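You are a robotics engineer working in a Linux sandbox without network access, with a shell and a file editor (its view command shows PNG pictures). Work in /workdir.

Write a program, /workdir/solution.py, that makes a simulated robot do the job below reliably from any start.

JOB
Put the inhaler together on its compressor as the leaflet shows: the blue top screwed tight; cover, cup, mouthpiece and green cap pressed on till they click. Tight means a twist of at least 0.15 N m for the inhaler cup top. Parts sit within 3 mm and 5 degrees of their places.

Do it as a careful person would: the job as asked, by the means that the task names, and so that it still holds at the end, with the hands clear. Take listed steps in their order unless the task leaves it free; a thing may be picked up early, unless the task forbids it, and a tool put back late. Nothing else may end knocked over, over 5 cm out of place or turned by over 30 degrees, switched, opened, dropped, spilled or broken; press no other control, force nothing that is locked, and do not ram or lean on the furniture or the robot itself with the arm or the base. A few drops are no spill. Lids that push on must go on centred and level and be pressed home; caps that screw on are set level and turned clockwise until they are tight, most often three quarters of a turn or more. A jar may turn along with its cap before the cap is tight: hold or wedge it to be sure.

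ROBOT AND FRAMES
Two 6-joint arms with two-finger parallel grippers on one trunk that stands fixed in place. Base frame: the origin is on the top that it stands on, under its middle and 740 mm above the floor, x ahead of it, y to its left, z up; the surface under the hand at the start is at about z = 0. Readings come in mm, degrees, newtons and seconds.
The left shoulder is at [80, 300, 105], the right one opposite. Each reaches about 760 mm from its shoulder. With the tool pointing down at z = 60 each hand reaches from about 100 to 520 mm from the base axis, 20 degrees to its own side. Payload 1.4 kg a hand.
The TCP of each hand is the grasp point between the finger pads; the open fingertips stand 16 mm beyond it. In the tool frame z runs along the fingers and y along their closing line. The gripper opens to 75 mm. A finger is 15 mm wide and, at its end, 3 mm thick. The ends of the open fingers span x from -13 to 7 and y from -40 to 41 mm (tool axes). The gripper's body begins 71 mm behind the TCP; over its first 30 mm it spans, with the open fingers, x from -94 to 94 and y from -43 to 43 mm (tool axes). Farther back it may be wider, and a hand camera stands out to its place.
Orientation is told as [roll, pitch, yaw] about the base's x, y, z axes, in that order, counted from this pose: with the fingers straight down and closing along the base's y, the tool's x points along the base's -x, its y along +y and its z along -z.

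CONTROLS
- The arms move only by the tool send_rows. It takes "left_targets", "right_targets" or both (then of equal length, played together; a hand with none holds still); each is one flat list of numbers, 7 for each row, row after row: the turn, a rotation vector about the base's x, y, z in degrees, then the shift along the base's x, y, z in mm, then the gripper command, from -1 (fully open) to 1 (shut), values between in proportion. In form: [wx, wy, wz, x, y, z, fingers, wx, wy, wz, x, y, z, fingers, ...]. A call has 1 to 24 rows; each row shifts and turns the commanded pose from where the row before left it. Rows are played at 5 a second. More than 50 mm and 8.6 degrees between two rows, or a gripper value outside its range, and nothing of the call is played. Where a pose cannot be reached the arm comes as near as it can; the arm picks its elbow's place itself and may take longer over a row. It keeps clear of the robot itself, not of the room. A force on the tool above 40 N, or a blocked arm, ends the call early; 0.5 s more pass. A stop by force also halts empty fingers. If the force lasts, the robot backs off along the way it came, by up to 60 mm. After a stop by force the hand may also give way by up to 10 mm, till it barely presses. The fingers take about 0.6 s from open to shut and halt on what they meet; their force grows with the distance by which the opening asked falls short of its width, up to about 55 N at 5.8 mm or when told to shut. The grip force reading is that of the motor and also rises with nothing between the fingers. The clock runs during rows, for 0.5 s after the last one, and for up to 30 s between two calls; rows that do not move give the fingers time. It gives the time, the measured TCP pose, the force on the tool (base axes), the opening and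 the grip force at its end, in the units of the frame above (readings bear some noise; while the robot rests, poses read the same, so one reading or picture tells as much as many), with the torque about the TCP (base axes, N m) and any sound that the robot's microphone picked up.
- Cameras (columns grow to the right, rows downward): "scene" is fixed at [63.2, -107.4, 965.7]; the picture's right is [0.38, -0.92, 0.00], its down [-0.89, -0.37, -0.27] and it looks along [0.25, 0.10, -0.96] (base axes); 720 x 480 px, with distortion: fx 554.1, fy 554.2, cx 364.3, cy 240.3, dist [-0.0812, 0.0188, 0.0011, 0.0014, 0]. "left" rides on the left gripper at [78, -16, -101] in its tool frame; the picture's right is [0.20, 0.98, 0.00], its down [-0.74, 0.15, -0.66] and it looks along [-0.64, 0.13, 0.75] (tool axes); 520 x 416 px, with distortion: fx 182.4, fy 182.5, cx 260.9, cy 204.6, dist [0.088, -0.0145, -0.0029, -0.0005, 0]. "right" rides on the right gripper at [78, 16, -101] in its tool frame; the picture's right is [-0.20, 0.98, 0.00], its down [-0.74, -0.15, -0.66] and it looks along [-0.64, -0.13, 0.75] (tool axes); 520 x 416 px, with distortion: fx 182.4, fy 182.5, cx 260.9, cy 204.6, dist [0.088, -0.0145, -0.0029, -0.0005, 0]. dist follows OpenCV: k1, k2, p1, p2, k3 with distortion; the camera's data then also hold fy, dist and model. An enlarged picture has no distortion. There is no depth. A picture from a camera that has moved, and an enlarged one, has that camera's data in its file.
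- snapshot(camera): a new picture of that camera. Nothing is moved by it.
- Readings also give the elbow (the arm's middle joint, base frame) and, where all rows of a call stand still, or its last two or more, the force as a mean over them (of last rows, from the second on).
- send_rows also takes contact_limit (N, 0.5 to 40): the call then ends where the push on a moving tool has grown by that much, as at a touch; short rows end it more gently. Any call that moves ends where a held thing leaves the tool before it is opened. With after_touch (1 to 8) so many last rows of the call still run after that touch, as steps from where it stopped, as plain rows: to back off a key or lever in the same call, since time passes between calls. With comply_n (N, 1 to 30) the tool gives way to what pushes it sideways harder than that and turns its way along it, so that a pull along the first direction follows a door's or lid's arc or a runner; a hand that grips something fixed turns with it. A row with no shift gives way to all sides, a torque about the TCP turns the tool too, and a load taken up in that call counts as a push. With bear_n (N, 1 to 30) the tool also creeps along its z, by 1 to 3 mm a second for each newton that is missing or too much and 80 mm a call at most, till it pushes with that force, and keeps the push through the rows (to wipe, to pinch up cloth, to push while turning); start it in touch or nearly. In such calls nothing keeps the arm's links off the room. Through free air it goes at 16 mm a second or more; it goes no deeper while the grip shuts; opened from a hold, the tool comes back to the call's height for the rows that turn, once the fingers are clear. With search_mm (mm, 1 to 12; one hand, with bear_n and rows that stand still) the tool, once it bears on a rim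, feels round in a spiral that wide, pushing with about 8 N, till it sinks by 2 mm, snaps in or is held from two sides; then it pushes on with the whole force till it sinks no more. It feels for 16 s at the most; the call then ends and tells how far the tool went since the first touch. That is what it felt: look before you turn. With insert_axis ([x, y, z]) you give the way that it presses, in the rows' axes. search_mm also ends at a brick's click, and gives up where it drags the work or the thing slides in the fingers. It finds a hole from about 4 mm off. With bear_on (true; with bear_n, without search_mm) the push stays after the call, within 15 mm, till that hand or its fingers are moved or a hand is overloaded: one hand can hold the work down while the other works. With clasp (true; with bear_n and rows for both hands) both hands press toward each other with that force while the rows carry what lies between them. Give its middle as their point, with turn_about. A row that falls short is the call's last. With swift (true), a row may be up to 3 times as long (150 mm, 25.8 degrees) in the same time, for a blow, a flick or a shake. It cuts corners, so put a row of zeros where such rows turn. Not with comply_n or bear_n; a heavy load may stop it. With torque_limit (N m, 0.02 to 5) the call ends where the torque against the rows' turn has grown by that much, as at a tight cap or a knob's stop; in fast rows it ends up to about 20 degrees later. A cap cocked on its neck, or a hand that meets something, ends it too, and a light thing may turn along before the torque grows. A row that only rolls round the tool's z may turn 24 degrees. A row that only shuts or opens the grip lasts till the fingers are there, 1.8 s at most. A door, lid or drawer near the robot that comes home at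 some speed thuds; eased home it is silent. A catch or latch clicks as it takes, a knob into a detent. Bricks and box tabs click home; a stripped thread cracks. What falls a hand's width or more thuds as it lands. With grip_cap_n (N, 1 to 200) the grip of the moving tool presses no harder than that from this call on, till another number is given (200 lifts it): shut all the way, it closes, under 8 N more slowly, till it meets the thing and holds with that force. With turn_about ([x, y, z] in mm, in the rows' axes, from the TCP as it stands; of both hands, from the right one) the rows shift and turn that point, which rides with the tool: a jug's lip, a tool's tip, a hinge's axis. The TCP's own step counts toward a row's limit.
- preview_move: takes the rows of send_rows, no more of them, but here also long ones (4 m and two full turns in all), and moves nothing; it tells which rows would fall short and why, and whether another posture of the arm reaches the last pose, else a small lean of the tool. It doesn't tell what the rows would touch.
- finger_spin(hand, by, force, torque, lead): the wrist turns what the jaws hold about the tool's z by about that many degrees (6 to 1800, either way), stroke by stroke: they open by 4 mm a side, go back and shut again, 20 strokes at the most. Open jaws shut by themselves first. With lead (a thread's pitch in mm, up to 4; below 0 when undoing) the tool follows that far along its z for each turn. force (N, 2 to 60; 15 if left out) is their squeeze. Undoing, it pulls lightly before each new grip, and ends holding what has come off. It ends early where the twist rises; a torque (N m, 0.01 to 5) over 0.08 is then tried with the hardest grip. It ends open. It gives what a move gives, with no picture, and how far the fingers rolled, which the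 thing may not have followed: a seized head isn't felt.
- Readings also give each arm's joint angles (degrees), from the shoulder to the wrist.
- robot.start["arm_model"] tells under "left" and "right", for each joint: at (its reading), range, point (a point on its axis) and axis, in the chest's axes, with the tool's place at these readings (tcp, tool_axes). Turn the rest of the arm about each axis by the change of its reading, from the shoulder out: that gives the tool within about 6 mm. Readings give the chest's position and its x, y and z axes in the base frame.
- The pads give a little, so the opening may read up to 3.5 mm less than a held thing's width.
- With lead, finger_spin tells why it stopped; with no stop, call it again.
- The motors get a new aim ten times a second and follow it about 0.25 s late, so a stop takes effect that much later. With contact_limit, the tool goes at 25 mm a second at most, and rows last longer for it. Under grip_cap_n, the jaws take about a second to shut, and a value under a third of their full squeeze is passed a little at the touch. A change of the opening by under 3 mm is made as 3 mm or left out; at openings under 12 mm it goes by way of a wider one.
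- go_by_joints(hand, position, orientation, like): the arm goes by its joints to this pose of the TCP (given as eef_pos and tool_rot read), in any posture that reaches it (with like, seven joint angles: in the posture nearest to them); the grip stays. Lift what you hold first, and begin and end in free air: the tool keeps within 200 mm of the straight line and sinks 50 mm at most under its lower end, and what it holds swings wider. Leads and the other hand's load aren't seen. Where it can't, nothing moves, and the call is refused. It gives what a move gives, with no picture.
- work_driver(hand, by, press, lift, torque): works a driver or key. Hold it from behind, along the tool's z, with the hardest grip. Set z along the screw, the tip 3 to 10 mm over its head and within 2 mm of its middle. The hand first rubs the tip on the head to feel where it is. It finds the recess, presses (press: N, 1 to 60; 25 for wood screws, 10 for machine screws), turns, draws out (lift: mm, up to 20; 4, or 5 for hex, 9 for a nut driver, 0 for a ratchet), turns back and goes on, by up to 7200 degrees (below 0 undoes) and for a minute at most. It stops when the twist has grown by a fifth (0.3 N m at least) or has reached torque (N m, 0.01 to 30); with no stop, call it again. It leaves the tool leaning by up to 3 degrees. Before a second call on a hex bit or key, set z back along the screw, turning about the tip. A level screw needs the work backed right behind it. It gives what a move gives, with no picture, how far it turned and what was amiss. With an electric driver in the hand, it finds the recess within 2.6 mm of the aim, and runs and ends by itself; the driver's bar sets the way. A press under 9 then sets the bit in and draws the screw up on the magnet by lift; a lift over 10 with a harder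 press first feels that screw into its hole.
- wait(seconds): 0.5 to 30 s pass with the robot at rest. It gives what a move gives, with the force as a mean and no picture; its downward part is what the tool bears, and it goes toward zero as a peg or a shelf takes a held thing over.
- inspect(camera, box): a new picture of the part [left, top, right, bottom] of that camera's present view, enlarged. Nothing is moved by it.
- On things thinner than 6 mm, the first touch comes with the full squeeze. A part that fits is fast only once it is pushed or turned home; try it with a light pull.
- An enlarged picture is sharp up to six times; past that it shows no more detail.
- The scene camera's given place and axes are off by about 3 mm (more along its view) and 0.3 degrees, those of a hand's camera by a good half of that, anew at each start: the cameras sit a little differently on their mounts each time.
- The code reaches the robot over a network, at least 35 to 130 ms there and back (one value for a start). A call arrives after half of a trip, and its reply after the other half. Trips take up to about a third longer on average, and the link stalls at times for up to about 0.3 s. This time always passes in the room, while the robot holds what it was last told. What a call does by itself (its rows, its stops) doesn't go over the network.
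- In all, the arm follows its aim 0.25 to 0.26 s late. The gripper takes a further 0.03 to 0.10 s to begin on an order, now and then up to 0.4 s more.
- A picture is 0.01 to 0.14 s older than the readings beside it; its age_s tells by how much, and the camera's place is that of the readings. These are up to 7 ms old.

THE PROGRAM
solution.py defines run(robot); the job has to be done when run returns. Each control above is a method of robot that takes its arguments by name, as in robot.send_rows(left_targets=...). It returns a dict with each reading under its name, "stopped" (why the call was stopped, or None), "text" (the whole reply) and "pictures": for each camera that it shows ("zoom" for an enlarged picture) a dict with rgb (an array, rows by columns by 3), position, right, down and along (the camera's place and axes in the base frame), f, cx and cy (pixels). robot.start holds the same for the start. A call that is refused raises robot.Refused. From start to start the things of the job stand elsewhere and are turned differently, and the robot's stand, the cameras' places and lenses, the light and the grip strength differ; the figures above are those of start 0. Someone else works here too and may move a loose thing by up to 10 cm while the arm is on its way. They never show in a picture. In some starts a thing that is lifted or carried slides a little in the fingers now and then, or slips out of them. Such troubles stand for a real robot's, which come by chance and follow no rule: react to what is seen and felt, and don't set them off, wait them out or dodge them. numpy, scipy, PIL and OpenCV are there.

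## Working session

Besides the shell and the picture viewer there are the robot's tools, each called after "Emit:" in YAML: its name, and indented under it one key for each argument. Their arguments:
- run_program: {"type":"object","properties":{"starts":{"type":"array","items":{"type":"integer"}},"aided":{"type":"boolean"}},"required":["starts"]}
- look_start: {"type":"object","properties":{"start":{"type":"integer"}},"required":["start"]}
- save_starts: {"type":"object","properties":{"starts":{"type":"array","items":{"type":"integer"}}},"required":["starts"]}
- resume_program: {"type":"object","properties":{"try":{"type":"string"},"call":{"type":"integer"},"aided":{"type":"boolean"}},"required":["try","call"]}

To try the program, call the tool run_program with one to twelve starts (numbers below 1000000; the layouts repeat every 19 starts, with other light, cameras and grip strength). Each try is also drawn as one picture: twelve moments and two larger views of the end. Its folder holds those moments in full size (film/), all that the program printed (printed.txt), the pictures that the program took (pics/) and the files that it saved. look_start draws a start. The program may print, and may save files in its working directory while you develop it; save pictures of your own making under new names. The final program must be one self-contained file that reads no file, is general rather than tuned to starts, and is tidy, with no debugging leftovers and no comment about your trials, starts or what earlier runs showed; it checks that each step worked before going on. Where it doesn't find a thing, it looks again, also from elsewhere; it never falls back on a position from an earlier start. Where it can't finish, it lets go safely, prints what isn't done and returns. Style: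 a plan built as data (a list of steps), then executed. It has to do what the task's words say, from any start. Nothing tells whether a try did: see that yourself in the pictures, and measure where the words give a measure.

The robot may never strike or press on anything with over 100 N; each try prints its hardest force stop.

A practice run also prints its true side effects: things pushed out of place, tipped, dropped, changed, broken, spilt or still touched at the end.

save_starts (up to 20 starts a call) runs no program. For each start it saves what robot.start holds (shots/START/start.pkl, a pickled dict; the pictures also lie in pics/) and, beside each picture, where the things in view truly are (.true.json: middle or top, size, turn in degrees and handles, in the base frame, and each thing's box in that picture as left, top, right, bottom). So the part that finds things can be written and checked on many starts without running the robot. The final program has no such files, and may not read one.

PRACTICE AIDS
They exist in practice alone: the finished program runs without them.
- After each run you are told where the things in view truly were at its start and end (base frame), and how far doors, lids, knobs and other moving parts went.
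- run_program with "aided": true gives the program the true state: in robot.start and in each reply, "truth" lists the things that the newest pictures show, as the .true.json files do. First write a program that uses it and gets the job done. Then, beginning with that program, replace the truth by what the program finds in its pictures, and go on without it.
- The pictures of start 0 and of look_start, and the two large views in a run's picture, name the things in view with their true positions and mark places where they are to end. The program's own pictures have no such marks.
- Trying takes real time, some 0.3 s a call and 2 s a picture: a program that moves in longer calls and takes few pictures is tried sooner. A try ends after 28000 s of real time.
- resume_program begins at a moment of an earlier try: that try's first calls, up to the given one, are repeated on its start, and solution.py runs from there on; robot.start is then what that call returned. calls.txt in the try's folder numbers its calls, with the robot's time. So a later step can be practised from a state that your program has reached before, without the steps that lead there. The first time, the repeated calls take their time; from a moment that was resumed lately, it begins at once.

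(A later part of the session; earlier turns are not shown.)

```bash
cd /workdir && ls && wc -l src/*.py && cat build.sh && cat src/job.py
```

```text
ba_small.pkl
build.sh
pics
runs
shots
solution.py
src
src_bak_018
src_bak_023
src_bak_024
src_bak_027
src_bak_028
src_bak_ctx7
start0
tools
worlds
   196 src/arm.py
   171 src/debug.py
    18 src/e1.py
    31 src/e2.py
    26 src/e3.py
    23 src/e4.py
    37 src/e5.py
    20 src/e6.py
    34 src/exp_common.py
   270 src/eyes.py
   190 src/find.py
   189 src/geo.py
   403 src/job.py
   227 src/models.py
   332 src/plan.py
     1 src/two.py
   450 src/vision.py
    24 src/x1.py
    44 src/x2.py
    40 src/x3.py
  2726 total
#!/bin/bash
# build.sh [extra pieces]
cd /workdir/src; cat geo.py vision.py models.py arm.py find.py plan.py eyes.py job.py $(for f in "$@"; do echo $f.py; done) > ../solution.py; cd ..; python -c "import ast;ast.parse(open('solution.py').read())"; wc -l solution.py


# ---------------------------------------------------------------- the steps

Held = namedtuple("Held", "name grip width seated unseen", defaults=[False])
LOOKOUTS = ((70, 12, (290, 340, 140)), (0, 15, (290, 290, 150)), (-35, 20, (260, 170, 160)),
            (-80, 25, (320, 170, 170)), (-125, 20, (220, 170, 150)))
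ASIDES = np.array([(0, 0), (0, 0), (0, 0), (1.8, 0), (-1.8, 0), (0, 1.8), (0, -1.8), (0, 0), (3.5, 0), (-3.5, 0)])
TRIES, TIGHT = 9, 0.25


class Job:
    def __init__(self, robot):
        self.rig, self.world = Rig(robot), World()
        self.eyes, self.arms = Eyes(self.rig, self.world), list(self.rig.arms.values())
        self.asides = None

    @property
    def clicked(self):
        return self.rig.clicks > 0

    # moving about and searching

    def parkings(self, arm):
        """The posture out of the way that hides least from the scene camera, and one that shows the rest."""
        postures = [np.r_[swivel, PARKED[arm.hand][1:]] for swivel in range(-110, 1, 5)]
        eye = self.eyes.lenses["scene"].eye
        hidden = np.array([robot_screen(arm.hand, q)[0].hides(eye, WORK_AREA) for q in postures])
        best = np.argmin(hidden.mean(1) + [abs(q[0] + 70) / 8000 for q in postures])
        return postures[best], postures[np.argmin((hidden * (0.1 + hidden[best])).sum(1))]

    def travel(self, arm, goal):
        arm.go(route(self.world, arm, goal), pace=1.1 if arm.held else 1.4)
        arm.take_aim()

    def park(self, arm, choice=0):
        goal = self.parkings(arm)[choice]
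        if np.abs(arm.q - goal).max() > 5:
            self.travel(arm, goal)

    def get_ready(self):
        for arm in self.arms:
            arm.take_aim()
            arm.go([arm.joints_at(shifted(arm.tool, (-60, 0, 20))), self.parkings(arm)[0]], pace=1.4)

    def vantages(self):
        """Cameras to look from, each brought into place as it is asked for."""
        for choice in (0, 1):
            for arm in self.arms:
                self.park(arm, choice)
            yield "scene"
        for arm in self.arms:
            s = SIDE[arm.hand]
            for yaw, lean, (x, y, z) in LOOKOUTS:
                q = arm.joints_at(pose(tool_axes(yaw * s, lean), (x, y * s, z)))
                if np.min(clearance(self.world, arm, q[None], arm.width)) > 20:
                    self.travel(arm, q)
                    yield arm.hand
            self.park(arm)

    def search(self, *names):
        def missing():
            return [name for name in names if name not in self.world.places or name in self.world.doubted]

        self.eyes.hunches = {}
        for camera in self.vantages() if missing() else ():
            self.eyes.survey(camera, missing())
            if not missing():
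                return
        for name, hunch in self.eyes.hunches.items():
            self.world.put(name, hunch.T)
        if missing():
            raise Setback("not found: " + ", ".join(missing()))

    # handling a part

    def reach_for(self, move, part):
        """Bring the hand before a part, opened so wide that its camera sees it."""
        arm = move.arm
        self.park(self.rig.arms[OTHER[arm.hand]])
        arm.width = min(75.0, move.width + part.play + GAPE)
        self.travel(arm, arm.joints_at(backed(move.pick, STANDOFF)))

    def grasp(self, name, planner):
        """Shut the fingers on a part in the way that a planner finds best."""
        part, world, missed = PARTS[name], self.world, None
        for _ in range(4):
            self.search(name)
            if missed and gap(missed.start, world.places[name])[0] < 25:
                world.shunned.append(missed.pick)
                missed.arm.doubt = missed.arm.doubt + 4 * DRIFT
            move = planner(world, self.arms, name)
            arm, was = move.arm, move.start
            world.put(name, was)
            self.reach_for(move, part)
            missed = None if self.eyes.check_part(arm, name) else move
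            if not missed and np.all(np.less(gap(was, world.righted(name)), (10, 10))):
                break
        else:
            raise Setback(f"the {name} keeps eluding the hand")
        place, seated = world.righted(name), world.on_seat(name)
        pick = place @ inv(was) @ move.pick
        arm.width = move.width + part.play
        arm.go(arm.line(backed(pick, STANDOFF * 0.6), pick), pace=0.6)
        arm.trim(np.zeros(3), pick[:3, 3], 0.8)
        grip = pose((inv(move.pick) @ was)[:3, :3], apply(inv(arm.tool), place[:3, 3]))
        world.handled[name] += 1
        world.doubted.add(name)
        arm.fingers(0.0, part.squeeze)
        widths = holds_of(name).widths
        arm.held = Held(name, grip, widths[np.argmin(np.abs(widths - 1.2 - arm.read("opening")))], seated)
        arm.check_hold()
        del world.places[name]
        return move

    def take(self, name):
        """Pick a part up in a way that brings it nearer to its seat."""
        move = self.grasp(name, plan_move)
        arm = move.arm
        arm.go(arm.line(shifted(arm.tool, UP * lift_for(self.world, name, move.start))), pace=0.7)
        arm.held = arm.held._replace(seated=False)
        self.eyes.check_grip(arm)
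        return move

    def let_go(self, arm):
        """Open the fingers and draw the hand back. A part that is left on its seat is looked at."""
        held, arm.held = arm.held, None
        self.world.put(held.name, arm.tool @ held.grip)
        self.world.doubted.add(held.name)
        arm.fingers(held.width + PARTS[held.name].play)
        arm.go(arm.line(backed(arm.tool, STANDOFF)), pace=0.7)
        if held.seated:
            self.eyes.check_seat(arm, held.name)

    def set_down(self, move):
        arm, name = move.arm, move.arm.held.name
        self.travel(arm, arm.joints_at(shifted(move.goal @ inv(arm.held.grip), UP * 25)))
        self.eyes.get_bearings(arm)
        self.eyes.check_grip(arm)
        if move.has_slid():
            raise Setback(f"the {name} has slid in the fingers")
        arm.follow(arm.line(shifted(move.goal @ inv(arm.held.grip), -UP * 1.5)), pace=0.4)
        self.let_go(arm)
        self.world.put(name, move.goal)

    def line_up(self, move, goal):
        """Hold the part just over the rim of its seat, where a dip of the shoulder will lead it in."""
        arm, name = move.arm, move.arm.held.name
        part = PARTS[name]
        rim = goal[:3, 3] + UP * (part.sink - 1)
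        for _ in range(5):
            self.eyes.sight_seat(arm, name)
            if move.has_slid():
                raise Setback(f"the {name} has slid in the fingers")
            held, origin = arm.tool @ arm.held.grip, arm.held.grip[:3, 3]
            slant = arm.rates(origin)[1] / arm.rates(origin)[1, 2]
            over, askew = held[2, 3] - goal[2, 3], gap(held, goal)[1] > 1.6
            miss = math.dist(held[:3, 3], rim + slant * (held[2, 3] - rim[2]))
            if miss < 0.6 and over < part.sink + 7.5 and not askew:
                return
            height = part.sink + 4 if miss < 3 and over < part.clear + 9 else part.clear + 6
            wanted = pose(goal[:3, :3], rim + slant * (goal[2, 3] + height - rim[2]))
            if askew or gap(held, wanted)[0] > 3.5:
                arm.go(arm.line(wanted @ inv(arm.held.grip)), pace=0.5)
            arm.trim(origin, wanted[:3, 3], 0.45)
        if miss > 3 or math.hypot(*(apply(arm.tool, origin) - wanted[:3, 3])[:2]) > 1.5:
            raise Setback(f"the {name} can't be lined up")

    def settle(self, arm, goal):
        """Lower a part that is lined up, stirring it where it catches. Gives whether it went in."""
        part, origin = PARTS[arm.held.name], arm.held.grip[:3, 3]

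        def height():
            return (apply(arm.tool, origin) - goal[:3, 3])[2]

        bottom = max(part.sink - 10.0, 0.0)
        entered = part.rise + 3 if part.stroke else (part.sink + bottom - 1) / 2
        arm.dip(origin, height() - bottom)
        for sideways in (0.7, 1.4, 2.2):
            if height() > entered:
                arm.stir(origin, sideways, 5.0 * part.clicks)
        if height() > entered:
            return False
        arm.follow(arm.line(shifted(goal @ inv(arm.held.grip), UP * part.rise * 0.3)), pace=0.3)
        return part.clicks or height() < part.rise + 3

    def lower(self, move):
        """Look at the seat from above, then lower the part onto it. Where it lands on a rim, try a little aside."""
        arm, goal, name = move.arm, move.goal, move.arm.held.name
        part, self.rig.clicks = PARTS[name], 0
        tool, low = goal @ inv(arm.held.grip), part.clear + HOVER
        heights = np.linspace(np.clip(DECK + 55 - camera_height(tool), low, 90), low, 5)
        postures = arm.joints_at(shifted(tool, np.outer(heights, UP)))
        self.travel(arm, postures[np.argmax(np.minimum(joint_room(postures), 3.0))])
        ahead = unit((goal[:3, 3] - apply(arm.tool, self.eyes.mounts[arm.hand][:3, 3])) * (1, 1, 0))
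        for _ in range(3):
            tried = shifted(goal, next(self.asides) @ np.array([ahead, np.cross(UP, ahead)]))
            self.line_up(move, tried)
            if self.settle(arm, tried):
                arm.held = arm.held._replace(seated=True)
                return
            arm.follow(arm.line(shifted(tried @ inv(arm.held.grip), UP * (part.sink + 5))), pace=0.5)
        arm.doubt = arm.doubt + 2 * DRIFT
        raise Setback(f"the {name} doesn't go onto its seat")

    def insert(self, name):
        """Take a part, change the hold on the way if need be, and lower it onto its seat."""
        for _ in range(5):
            move = None if any(arm.held for arm in self.arms) else self.take(name)
            if not move or move.has_slid(3.0, 5.0):
                move = plan_move(self.world, self.arms, name)
            if move.final:
                self.lower(move)
                return move
            self.set_down(move)
        raise Setback(f"no good hold on the {name}")

    def face(self, arm, sweep, within):
        """Turn a held part clockwise on its seat, look, and make up for a small miss. Gives what is left to turn."""
        name = arm.held.name
        for _ in range(0 if PARTS[name].round else 4):
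            if abs(sweep) > within:
                way = arm.arc(arm.tool, self.world.seat(name)[:3, 3], sweep)
                arm.follow(way, pace=0.8, lead=lead_for(arm.hand, way[-1], -UP * 3.0), torque_limit=TIGHT)
            self.eyes.check_seat(arm, name)
            sweep = self.world.yaw_left(name, arm.tool @ arm.held.grip)
            if not within < abs(sweep) < 10:
                break
        return sweep

    def press(self, arm):
        """Push the held part straight down, harder and harder till it clicks."""
        name, origin, clicks = arm.held.name, arm.held.grip[:3, 3], self.rig.clicks
        start, home = apply(arm.tool, origin), self.world.seat(name)[2, 3]
        arm.follow(arm.line(shifted(arm.tool, -UP * max(start[2] - home, 1.0))), pace=0.3)
        eased, lead = arm.aim, lead_for(arm.hand, arm.q, -UP, apply(arm.told, origin))
        for force in range(6, 28, 3):
            now = apply(arm.tool, origin)
            if now[2] < home - 7 - force / 2 and not self.clicked:  # nothing bears it, so it is beside its seat
                arm.held = arm.held._replace(seated=False, unseen=True)
            if self.rig.clicks > clicks or math.dist(now[:2], start[:2]) > 15 or not arm.held.seated:
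                break
            arm.play(np.linspace(arm.aim, eased + lead * force, 4)[[1, 2, 3, 3]],
                     grip_cap_n=max(PARTS[name].squeeze, 1.5 * force))
            if force in (21, 24) and self.rig.clicks == clicks:
                arm.stir(origin, 2.0, 0.0)
        arm.play(np.linspace(arm.aim, eased, 6)[[1, 2, 3, 4, 5, 5]])
        if not self.clicked:
            raise Setback(f"the {name} doesn't click")

    def stroke(self, arm, first, axis, sweep, pace=1.2, push=0.0):
        """Turn the tool clockwise about an upright axis, till the twist rises at the most. Gives the way it took."""
        way = arm.arc(first, axis, sweep)
        try:
            arm.follow(way[1:], pace, lead=lead_for(arm.hand, way[-1], -UP * push), torque_limit=TIGHT)
        except Setback:
            arm.follow(arm.line(turned(arm.tool, -UP * 7.0, axis)), pace=0.4)
        return way[:1 + np.argmin(np.linalg.norm(way - arm.q, axis=1))]

    def twist_released(self, arm, axis, width):
        """Open the fingers. The twist that leaves the arm is the one that the part had borne."""
        def twist():
            return (arm.read("ft_torque") + np.cross(arm.tool[:3, 3] - axis, arm.read("contact_force")) / 1000)[2]

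        borne = twist()
        arm.play([arm.aim], width)
        arm.play([arm.aim] * 3)
        return borne - twist()

    # the three ways to fit a part; each takes up the work where an earlier attempt left it

    def set_in(self, name):
        if not self.world.is_home(name):
            self.let_go(self.insert(name).arm)

    def press_on(self, name):
        """A part that has to face a certain way is set on loosely, then taken anew from above and turned."""
        part, world = PARTS[name], self.world
        if not (world.stands(name, part.sink - 1.5) or self.clicked and world.on_seat(name)):
            arm = self.insert(name).arm
            if part.round and not self.clicked:
                self.press(arm)
            self.let_go(arm)
        for _ in range(7):
            if self.clicked and world.is_home(name):
                return
            if self.clicked and not world.stands(name, part.sink):
                world.doubted.add(name)
            down = self.clicked and world.stands(name, SEATED)
            move = self.grasp(name, plan_turn)
            if abs(self.face(move.arm, move.sweep, 1.2)) < 10 and move.final and not down:
                self.press(move.arm)
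                self.face(move.arm, 0.0, 2.5)
            self.let_go(move.arm)
        if not self.clicked:
            raise Setback(f"the {name} doesn't click")

    def screw_on(self, name):
        """Start the thread, then turn stroke by stroke. The grip slips before anything else can give."""
        part, world = PARTS[name], self.world
        axis = world.seat(name)[:3, 3]
        if not world.stands(name, part.rise + 3):
            move = self.insert(name)
            first = shifted(move.goal @ inv(move.arm.held.grip), UP * part.rise * 0.3)
            self.stroke(move.arm, first, axis, part.stroke, push=2.0)
            self.let_go(move.arm)
        for squeeze in (20.0, 20.0, 26.0, 32.0):
            move = plan_turn(world, self.arms, name)
            arm, width, rise = move.arm, move.width + part.play, move.start[2, 3] - axis[2]
            lowest = shifted(move.pick, -UP * rise)
            self.reach_for(move, part)
            self.eyes.check_seat(arm, name)
            arm.width = width
            arm.go(arm.line(move.pick), pace=0.7)
            for _ in range(int(rise / PITCH * 360 / move.sweep) + 3):
                arm.fingers(0.0, squeeze)
                rise = max(0.0, rise - PITCH * move.sweep / 360)
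                way = self.stroke(arm, shifted(lowest, UP * rise), axis, move.sweep, 1.2 if rise > 1.5 else 0.6)
                twist = self.twist_released(arm, axis, width)
                arm.go(way[::-1], pace=1.5)
                if twist > TIGHT:
                    break
            arm.go(arm.line(backed(arm.tool, STANDOFF)), pace=0.7)
            self.eyes.check_seat(arm, name)
            if twist > TIGHT and world.is_home(name):
                return
        raise Setback(f"the {name} doesn't get tight")

    # checking and trying again

    def recover(self):
        """Get the hands clear after a setback. A part that is on its seat is left there, another stays in the hand."""
        for arm in self.arms:
            with contextlib.suppress(*MISHAPS):
                if arm.held and arm.held.seated:
                    self.let_go(arm)
                elif arm.held:
                    arm.fingers(0.0, PARTS[arm.held.name].squeeze)
                    arm.check_hold()
            with contextlib.suppress(*MISHAPS):
                if not arm.held:
                    arm.fingers(max(arm.width, arm.read("opening") + 10, 30))
                if np.any(np.less(clearance(self.world, arm, arm.q[None], arm.width), [[60], [20]])):
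                    arm.go(arm.line(shifted(arm.tool, UP * 30) if arm.held else backed(arm.tool, STANDOFF)), pace=0.6)

    def carry_out(self, name, action):
        """One step of the plan: do it, check it, and try again after a setback."""
        self.rig.clicks, self.asides, self.world.shunned = 0, itertools.cycle(ASIDES), []
        for attempt in range(TRIES):
            try:
                self.search("compressor", *([] if any(arm.held for arm in self.arms) else [name]))
                action(self, name)
                if not self.world.is_home(name):
                    raise Setback(f"the {name} isn't home")
                self.world.fitted.append(name)
                self.world.put(name, self.world.seat(name))
                return
            except MISHAPS as mishap:
                print(f"{name}: {mishap}; trying again")
                self.world.shunned += [arm.tool for arm in self.arms]
                self.recover()
                if attempt % 3 == 2:
                    self.put_aside()
        raise Setback(f"the {name} could not be fitted")

    def put_aside(self):
        """Set down what a hand still holds."""
        for arm in self.arms * 3:
            with contextlib.suppress(*MISHAPS):
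                if arm.held:
                    self.set_down(plan_drop(self.world, arm))

    def stand_down(self):
        self.put_aside()
        for arm in self.arms:
            with contextlib.suppress(*MISHAPS):
                self.park(arm)


PLAN = [
    ("filter", Job.set_in),
    ("cover", Job.press_on),
    ("cup", Job.press_on),
    ("cone", Job.set_in),
    ("top", Job.screw_on),
    ("mouthpiece", Job.press_on),
    ("cap", Job.press_on),
]


def run(robot):
    job = Job(robot)
    try:
        job.get_ready()
        with contextlib.suppress(*MISHAPS):
            job.search("compressor", *PARTS)
        for name, action in PLAN:
            job.carry_out(name, action)
    except MISHAPS as mishap:
        print(f"Stopped: {mishap}.")
    job.stand_down()
    left = [name for name, _ in PLAN if name not in job.world.fitted]
    print("Not fitted: " + ", ".join(left) if left else "The inhaler is put together.")
```

```bash
cd /workdir && cat src/geo.py src/arm.py
```

```text
import contextlib
import functools
import itertools
import math
from collections import Counter, namedtuple

import cv2
import numpy as np
from scipy.sparse.csgraph import dijkstra
from scipy.spatial import ConvexHull
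from scipy.spatial.transform import Rotation

UP = np.array([0.0, 0.0, 1.0])
TOOL_DOWN = np.diag([-1.0, 1.0, -1.0])
SIDE = {"left": 1.0, "right": -1.0}
OTHER = {"left": "right", "right": "left"}


# ---------------------------------------------------------------- geometry

def unit(v):
    v = np.asarray(v, float)
    return v / max(np.linalg.norm(v), 1e-12)


def turn(rotvec_deg):
    return cv2.Rodrigues(np.radians(np.asarray(rotvec_deg, float)))[0]


def turn_of(R):
    return np.degrees(Rotation.from_matrix(R).as_rotvec())


def angle(a, b):
    return math.degrees(math.atan2(np.linalg.norm(np.cross(a, b)), np.dot(a, b)))


def swing(a, b):
    """The least rotation that takes direction a to direction b."""
    return turn(unit(np.cross(a, b)) * angle(a, b))


def heading(deg):
    return np.array([math.cos(math.radians(deg)), math.sin(math.radians(deg)), 0.0])


def bearing(v):
    return math.degrees(math.atan2(v[1], v[0]))


def wrap(deg):
    return (deg + 180.0) % 360.0 - 180.0


def spin(axis, deg):
    """Rotations about the x, y or z axis (0, 1, 2) by one angle or an array of them."""
    a = np.radians(deg)
    i, j = (axis + 1) % 3, (axis + 2) % 3
    R = np.zeros(np.shape(a) + (3, 3))
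    R[..., axis, axis] = 1.0
    R[..., i, i] = R[..., j, j] = np.cos(a)
    R[..., j, i], R[..., i, j] = np.sin(a), -np.sin(a)
    return R


def angles_of(R):
    """Roll, pitch and yaw of a rotation."""
    roll = bearing((R[2, 2], R[2, 1]))
    R = R @ spin(0, -roll)
    return [roll, bearing((R[2, 2], -R[2, 0])), bearing((R[1, 1], -R[0, 1]))]


def pose(R=np.eye(3), p=(0, 0, 0)):
    T = np.zeros(np.broadcast_shapes(np.shape(R)[:-2], np.shape(p)[:-1]) + (4, 4))
    T[..., :3, :3], T[..., :3, 3], T[..., 3, 3] = R, p, 1.0
    return T


def inv(T):
    return pose(T[:3, :3].T, -T[:3, :3].T @ T[:3, 3])


def apply(T, points):
    return np.asarray(points, float) @ T[:3, :3].T + T[:3, 3]


def shifted(T, by):
    return pose(T[..., :3, :3], T[..., :3, 3] + by)


def turned(T, rotvec_deg, about):
    R = turn(rotvec_deg)
    return pose(R @ T[:3, :3], about + R @ (T[:3, 3] - about))


def backed(T, by):
    """The tool drawn back along its fingers."""
    return shifted(T, -by * T[..., :3, 2])


def gap(A, B):
    """Distance (mm) and angle (degrees) between two poses."""
    return np.linalg.norm(A[:3, 3] - B[:3, 3]), np.linalg.norm(turn_of(A[:3, :3] @ B[:3, :3].T))


def blend(A, B, s):
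    return pose(turn(turn_of(B[:3, :3] @ A[:3, :3].T) * s) @ A[:3, :3], A[:3, 3] + (B[:3, 3] - A[:3, 3]) * s)


def axes(z, x_hint):
    z = unit(z)
    x = unit(np.asarray(x_hint, float) - np.dot(x_hint, z) * z)
    return np.column_stack([x, np.cross(z, x), z])


def tool_axes(yaw, lean=0.0):
    """Fingers down with the camera behind them, seen along yaw; then leaning forward by lean."""
    return spin(2, yaw) @ spin(1, np.negative(lean)) @ TOOL_DOWN


def off_segment(points, a, b):
    """Distance of points from the straight piece between a and b."""
    d, span = points - a, b - a
    s = np.clip(np.sum(d * span, -1) / np.sum(span * span, -1), 0, 1)
    return np.linalg.norm(d - s[..., None] * span, axis=-1)


# ---------------------------------------------------------------- arm kinematics

FOOT = {hand: np.array([60.0, 300.0 * s, 105.0]) for hand, s in SIDE.items()}
UPPER_ARM, FOREARM, WRIST_LINK = 264.0, math.hypot(245.0, 60.0), 74.0
FOREARM_RISE = math.degrees(math.atan2(60.0, 245.0))
WRIST_IN_TOOL = np.array([-44.0, 0.0, -166.2])
JOINT_LOW = np.array([-148.0, -88.0, 25.0, -88.0, 15.0, -118.0])
JOINT_HIGH = np.array([148.0, 118.0, 175.0, 88.0, 165.0, 118.0])
STIFFNESS = np.radians([80.0, 80.0, 80.0, 10.0, 10.0, 10.0])  # N m per degree


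def chain(hand, q):
    """Tool pose, joint points and joint axes for six joint angles, or for an array of such."""
    s = SIDE[hand]
    q = np.moveaxis(np.asarray(q, float), -1, 0)
    plane = spin(2, -s * q[0])
    shoulder = FOOT[hand] + 20.0 * plane[..., 0]
    elbow = shoulder + UPPER_ARM * (plane @ spin(1, q[1]))[..., 2]
    knuckle = elbow + FOREARM * (plane @ spin(1, q[1] + q[2] - FOREARM_RISE))[..., 2]
    link = plane @ spin(1, q[1] + q[2] + q[3] - 180.0)
    wrist = knuckle - WRIST_LINK * link[..., 2]
    R = link @ spin(0, s * (q[4] - 90.0)) @ spin(2, s * q[5]) @ TOOL_DOWN
    across = plane[..., 1]
    points = np.stack([shoulder - 20.0 * plane[..., 0], shoulder, elbow, knuckle, wrist, wrist], -2)
    joint_axes = np.stack([-s * plane[..., 2], across, across, across, s * link[..., 0], -s * R[..., 2]], -2)
    return pose(R, wrist - R @ WRIST_IN_TOOL), points, joint_axes


def joints_for(hand, T):
    """Joint angles for tool poses, with the elbow up. A pose that is too far gives a stretched arm."""
    s = SIDE[hand]
    R = T[..., :3, :3]
    w = T[..., :3, 3] + R @ WRIST_IN_TOOL - FOOT[hand]
    yaw = np.arctan2(w[..., 1], w[..., 0])
    R = spin(2, -np.degrees(yaw)) @ R
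    lean = np.arctan2(R[..., 0, 2], -R[..., 2, 2])
    side = np.arcsin(np.clip(R[..., 1, 2], -1, 1))
    r = np.hypot(w[..., 0], w[..., 1]) - 20.0 - WRIST_LINK * np.sin(lean)
    h = w[..., 2] + WRIST_LINK * np.cos(lean)
    d = np.clip(np.hypot(r, h), 20.0, UPPER_ARM + FOREARM - 1e-6)
    q2 = np.arctan2(r, h) - np.arccos((UPPER_ARM ** 2 + d * d - FOREARM ** 2) / (2 * UPPER_ARM * d))
    q3 = math.radians(FOREARM_RISE) + np.arccos((d * d - UPPER_ARM ** 2 - FOREARM ** 2) / (2 * UPPER_ARM * FOREARM))
    ahead = np.cos(lean)[..., None] * R[..., 0, :] + np.sin(lean)[..., None] * R[..., 2, :]
    q6 = np.arctan2(-ahead[..., 1], -ahead[..., 0])
    return np.degrees(np.stack([-s * yaw, q2, q3, math.pi - lean - q2 - q3, math.pi / 2 + s * side, s * q6], -1))


def joint_room(q):
    """Degrees left to the nearest joint limit; below zero where q is out of reach."""
    return np.minimum(q - JOINT_LOW, JOINT_HIGH - q).min(-1)


def joint_rates(hand, q, point=None):
    """For each joint: how a point on the tool shifts (mm) and the tool turns (degrees) per degree."""
    T, points, joint_axes = chain(hand, q)
    point = T[..., :3, 3] if point is None else point
    return np.concatenate([np.radians(np.cross(joint_axes, point[..., None, :] - points)), joint_axes], -1)


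def lead_for(hand, q, force, point=None):
    """By how much the soft joints must be aimed past q to push with a force (N) at a point of the tool."""
    return np.degrees(joint_rates(hand, q, point)[..., :3]) @ force / 1000.0 / STIFFNESS


# ---------------------------------------------------------------- the arms

class Setback(Exception):
    """A move or a step did not go as planned."""


MISHAPS = (Setback, ArithmeticError, LookupError, ValueError, cv2.error)  # a senseless picture may upset the sums, too


class Rig:
    """The robot with its latest readings, and the clicks heard from the part that is being fitted."""

    def __init__(self, robot):
        self.robot, self.readings, self.clicks = robot, dict(robot.start), 0
        self.arms = {hand: Arm(self, hand) for hand in SIDE}

    def call(self, control, **arguments):
        try:
            reply = getattr(self.robot, control)(**arguments)
        except self.robot.Refused as refusal:
            raise Setback(f"{control} was refused: {refusal}") from refusal
        self.readings.update(reply)
        for hand, arm in self.arms.items():
            if f"{hand}_eef_pos" in reply:
                arm.update()
        heard = str(reply.get("heard"))
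        self.clicks = max(0, self.clicks + ("snap" in heard or "click" in heard) - ("pop" in heard))
        return reply

    def picture(self, camera, box=None):
        if box is None:
            reply = self.call("snapshot", camera=camera)
        else:
            reply = self.call("inspect", camera=camera, box=[float(b) for b in box])
        return next(iter(reply["pictures"].values()))


class Arm:
    """One arm. It is aimed past its goal by the slack that friction leaves in each joint.

    error holds what pictures have taught about it: an offset for each joint's reading and a shift.
    """

    def __init__(self, rig, hand):
        self.rig, self.hand = rig, hand
        self.update()
        self.aim, self.width, self.held = self.q, 75.0, None
        self.slack, self.droop = np.array([0.38, 0.7, 0.85, 0.85, 0.5, 0.5]), np.array([0, 0.1, 0.1, 0.1, 0, 0])
        self.error, self.doubt = np.zeros(9), np.diag([1.0, 0.7, 0.9, 2.0, 2.3, 2.8, 4.0, 4.0, 2.0]) ** 2

    def read(self, name):
        return self.rig.readings[f"{self.hand}_{name}"]

    def update(self):
        turning = Rotation.from_euler("xyz", self.read("tool_rot"), degrees=True).as_matrix()
        self.told = pose(turning @ TOOL_DOWN, self.read("eef_pos"))

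    @property
    def q(self):
        return joints_for(self.hand, self.told)

    @property
    def tool(self):
        return self.tool_at(self.q)

    def tool_at(self, q):
        return shifted(chain(self.hand, q + self.error[:6])[0], self.error[6:])

    def joints_at(self, T):
        return joints_for(self.hand, shifted(T, -self.error[6:])) - self.error[:6]

    def take_aim(self):
        """Make the commanded pose known again, after the start or a stop."""
        q = np.clip(self.q, JOINT_LOW, JOINT_HIGH)
        T = chain(self.hand, q)[0]
        angles = angles_of(T[:3, :3] @ TOOL_DOWN)
        with contextlib.suppress(Setback):
            self.rig.call("go_by_joints", hand=self.hand, position=T[:3, 3].tolist(), orientation=angles)
            self.aim = q

    def play(self, aims, last_width=None, **options):
        """Send the joints' aims, one row each, or more where the step is too long for one."""
        aims = np.vstack([self.aim, np.clip(aims, JOINT_LOW, JOINT_HIGH)])
        rows = []
        for a, b in zip(aims, aims[1:]):
            far, wide = gap(*chain(self.hand, [a, b])[0])
            tools = chain(self.hand, np.linspace(a, b, 2 + int(max(far / 44.0, wide / 7.6))))[0]
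            rows += [np.r_[turn_of(B[:3, :3] @ A[:3, :3].T), B[:3, 3] - A[:3, 3], 1.0 - self.width / 37.5]
                     for A, B in zip(tools, tools[1:])]
        if last_width is not None:
            self.width = last_width
            rows += [np.r_[np.zeros(6), 1.0 - last_width / 37.5]] * 2
        for k in range(0, len(rows), 24):
            targets = {f"{self.hand}_targets": np.ravel(rows[k:k + 24]).tolist()}
            reply = self.rig.call("send_rows", **targets, **options)
            if reply["stopped"] or "out of reach" in reply["text"]:
                self.take_aim()
                raise Setback(f"the {self.hand} arm stopped: {reply['stopped'] or 'out of reach'}")
        self.aim = aims[-1]

    def follow(self, corners, pace=1.0, lead=0.0, **options):
        """Go through joint postures, easing in and out."""
        path = np.vstack([self.q, corners])
        path = np.vstack([np.linspace(a, b, 6)[:-1] for a, b in zip(path, path[1:])] + [path[-1]])
        tools = chain(self.hand, path)[0]
        length = np.r_[0, np.cumsum([max(np.divide(gap(A, B), (26.0, 4.5))) + 1e-9 for A, B in zip(tools, tools[1:])])]
        s = np.linspace(0, 1, int(length[-1] / pace + 2 * math.sqrt(length[-1] / pace)) + 3)
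        s = (s + s * s * (3 - 2 * s)) / 2
        goals = np.column_stack([np.interp(s * length[-1], length, joint) for joint in path.T])
        ways, stuck = [np.zeros(6)], goals[0]
        for goal in goals[1:]:
            moved = np.abs(goal - stuck) > 0.06
            ways.append(np.where(moved, np.sign(goal - stuck), ways[-1]))
            stuck = np.where(moved, goal, stuck)
        aims = goals + np.array(ways) * self.slack - self.droop + np.outer(np.minimum(4 * s, 1), np.broadcast_to(lead, 6))
        self.doubt = self.doubt + DRIFT * min(1.0, 0.015 + length[-1] / 16)
        self.play(np.vstack([aims[1:], aims[-1], aims[-1]]), **options)
        return ways[-1] * (np.abs(goals[-1] - goals[-3]) > 0.15)

    def go(self, corners, pace=1.0):
        """Follow a way through free air and learn the joints' slack from where they come to rest."""
        way = self.follow(corners, pace)
        goal = np.atleast_2d(corners)[-1]
        miss = self.q - goal
        if np.abs(miss).max() > 3.5 or gap(self.tool, self.tool_at(goal))[0] > 14:
            self.take_aim()
            raise Setback(f"the {self.hand} arm fell short")
        miss = np.clip(miss, -0.6, 0.6)
        self.slack, self.droop = self.slack - 0.1 * miss * way, self.droop + 0.1 * miss * np.abs(way)

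    def line(self, *tools):
        """Joint postures along straight lines through these tool poses."""
        tools = [self.tool, *tools]
        way = self.joints_at(np.array([blend(A, B, s) for A, B in zip(tools, tools[1:]) for s in (1 / 3, 2 / 3, 1)]))
        if joint_room(way).min() < -1.5:
            raise Setback(f"out of the {self.hand} arm's reach")
        return way

    def arc(self, first, axis, sweep):
        """Joint postures that turn a tool pose clockwise about an upright axis, as far as they are in reach."""
        turns = np.linspace(0, sweep, 2 + int(abs(sweep) / 7.6))
        way = self.joints_at(np.array([turned(first, -UP * a, axis) for a in turns]))
        return way[:1 + np.argmax(np.r_[joint_room(way[1:]) < 1, True])]

    def rates(self, point):
        """How far a point of the tool shifts for a degree of each joint."""
        return joint_rates(self.hand, self.q, apply(self.told, point))[:, :3]

    def trim(self, point, goal, within):
        """Bring a point of the tool to a goal with short pulses, stronger ones for a joint that sticks."""
        share, weights, boost = np.array([0, 0.6, 0.35, 1, 1, 0]), np.array([1, 1, 0.15]), np.zeros(6)
        for _ in range(8):
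            q, miss = self.q, goal - apply(self.tool, point)
            miss[2] *= abs(miss[2]) > 2.0
            if np.linalg.norm(miss) < within:
                break
            rates = self.rates(point) * weights
            shared = rates.T * share
            step = share * (shared.T @ np.linalg.solve(shared @ shared.T + 0.01 * np.eye(3), miss * weights))
            step = step * (np.abs(step) * np.linalg.norm(rates, axis=1) > 0.22) / max(1.0, np.abs(step).max() / 1.2)
            way = np.sign(step)
            self.play(q + step - self.droop + np.outer([1.0, 1.0, 1.0, 0.3, 0.3], way * (self.slack + boost)))
            boost += np.clip(0.6 * (q + step - self.q) * way, -0.15, 0.2)

    def dip(self, point, depth):
        """Lower a point of the tool by the shoulder alone. Friction holds the other joints, so it keeps its line."""
        turning = np.r_[np.linspace(0, depth / -self.rates(point)[1, 2], 7)[[0, 1, 2, 3, 4, 5, 6, 6, 6]]]
        self.play(self.q - self.droop + np.outer(turning + self.slack[1], np.eye(6)[1]))

    def stir(self, point, sideways, down):
        """Urge a point of the tool round in a circle and then down (N), on top of the push that it has."""
        forces = [heading(a) * sideways for a in range(0, 361, 45)] + [-UP * down * s for s in (0, 0.5, 1, 1, 0.5, 0, 0)]
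        leads = np.array([lead_for(self.hand, self.q, force, apply(self.told, point)) for force in forces])
        self.play(self.aim + leads + np.tanh(leads / 0.2) * self.slack)

    def check_hold(self):
        """Make sure by the fingers' opening that the part is still between them."""
        held = self.held
        if not -4.5 < self.read("opening") - held.width < 2.5:
            self.held = None
            raise Setback(f"the {held.name} isn't in the hand")

    def fingers(self, width, force=None):
        """Open or shut the fingers and wait till they stand still."""
        self.play([self.q - self.droop], min(width, 75.0), **({} if force is None else {"grip_cap_n": force}))
        for _ in range(4 if force else 0):
            before = self.read("opening")
            self.play([self.aim])
            if abs(self.read("opening") - before) < 0.3:
                break


DRIFT = np.diag([0.25, 0.25, 0.3, 0.7, 0.9, 1.4, 1.5, 1.5, 1.5]) ** 2
PARKED = {hand: joints_for(hand, pose(tool_axes(70 * s, 10), (130, 490 * s, 150))) for hand, s in SIDE.items()}
```

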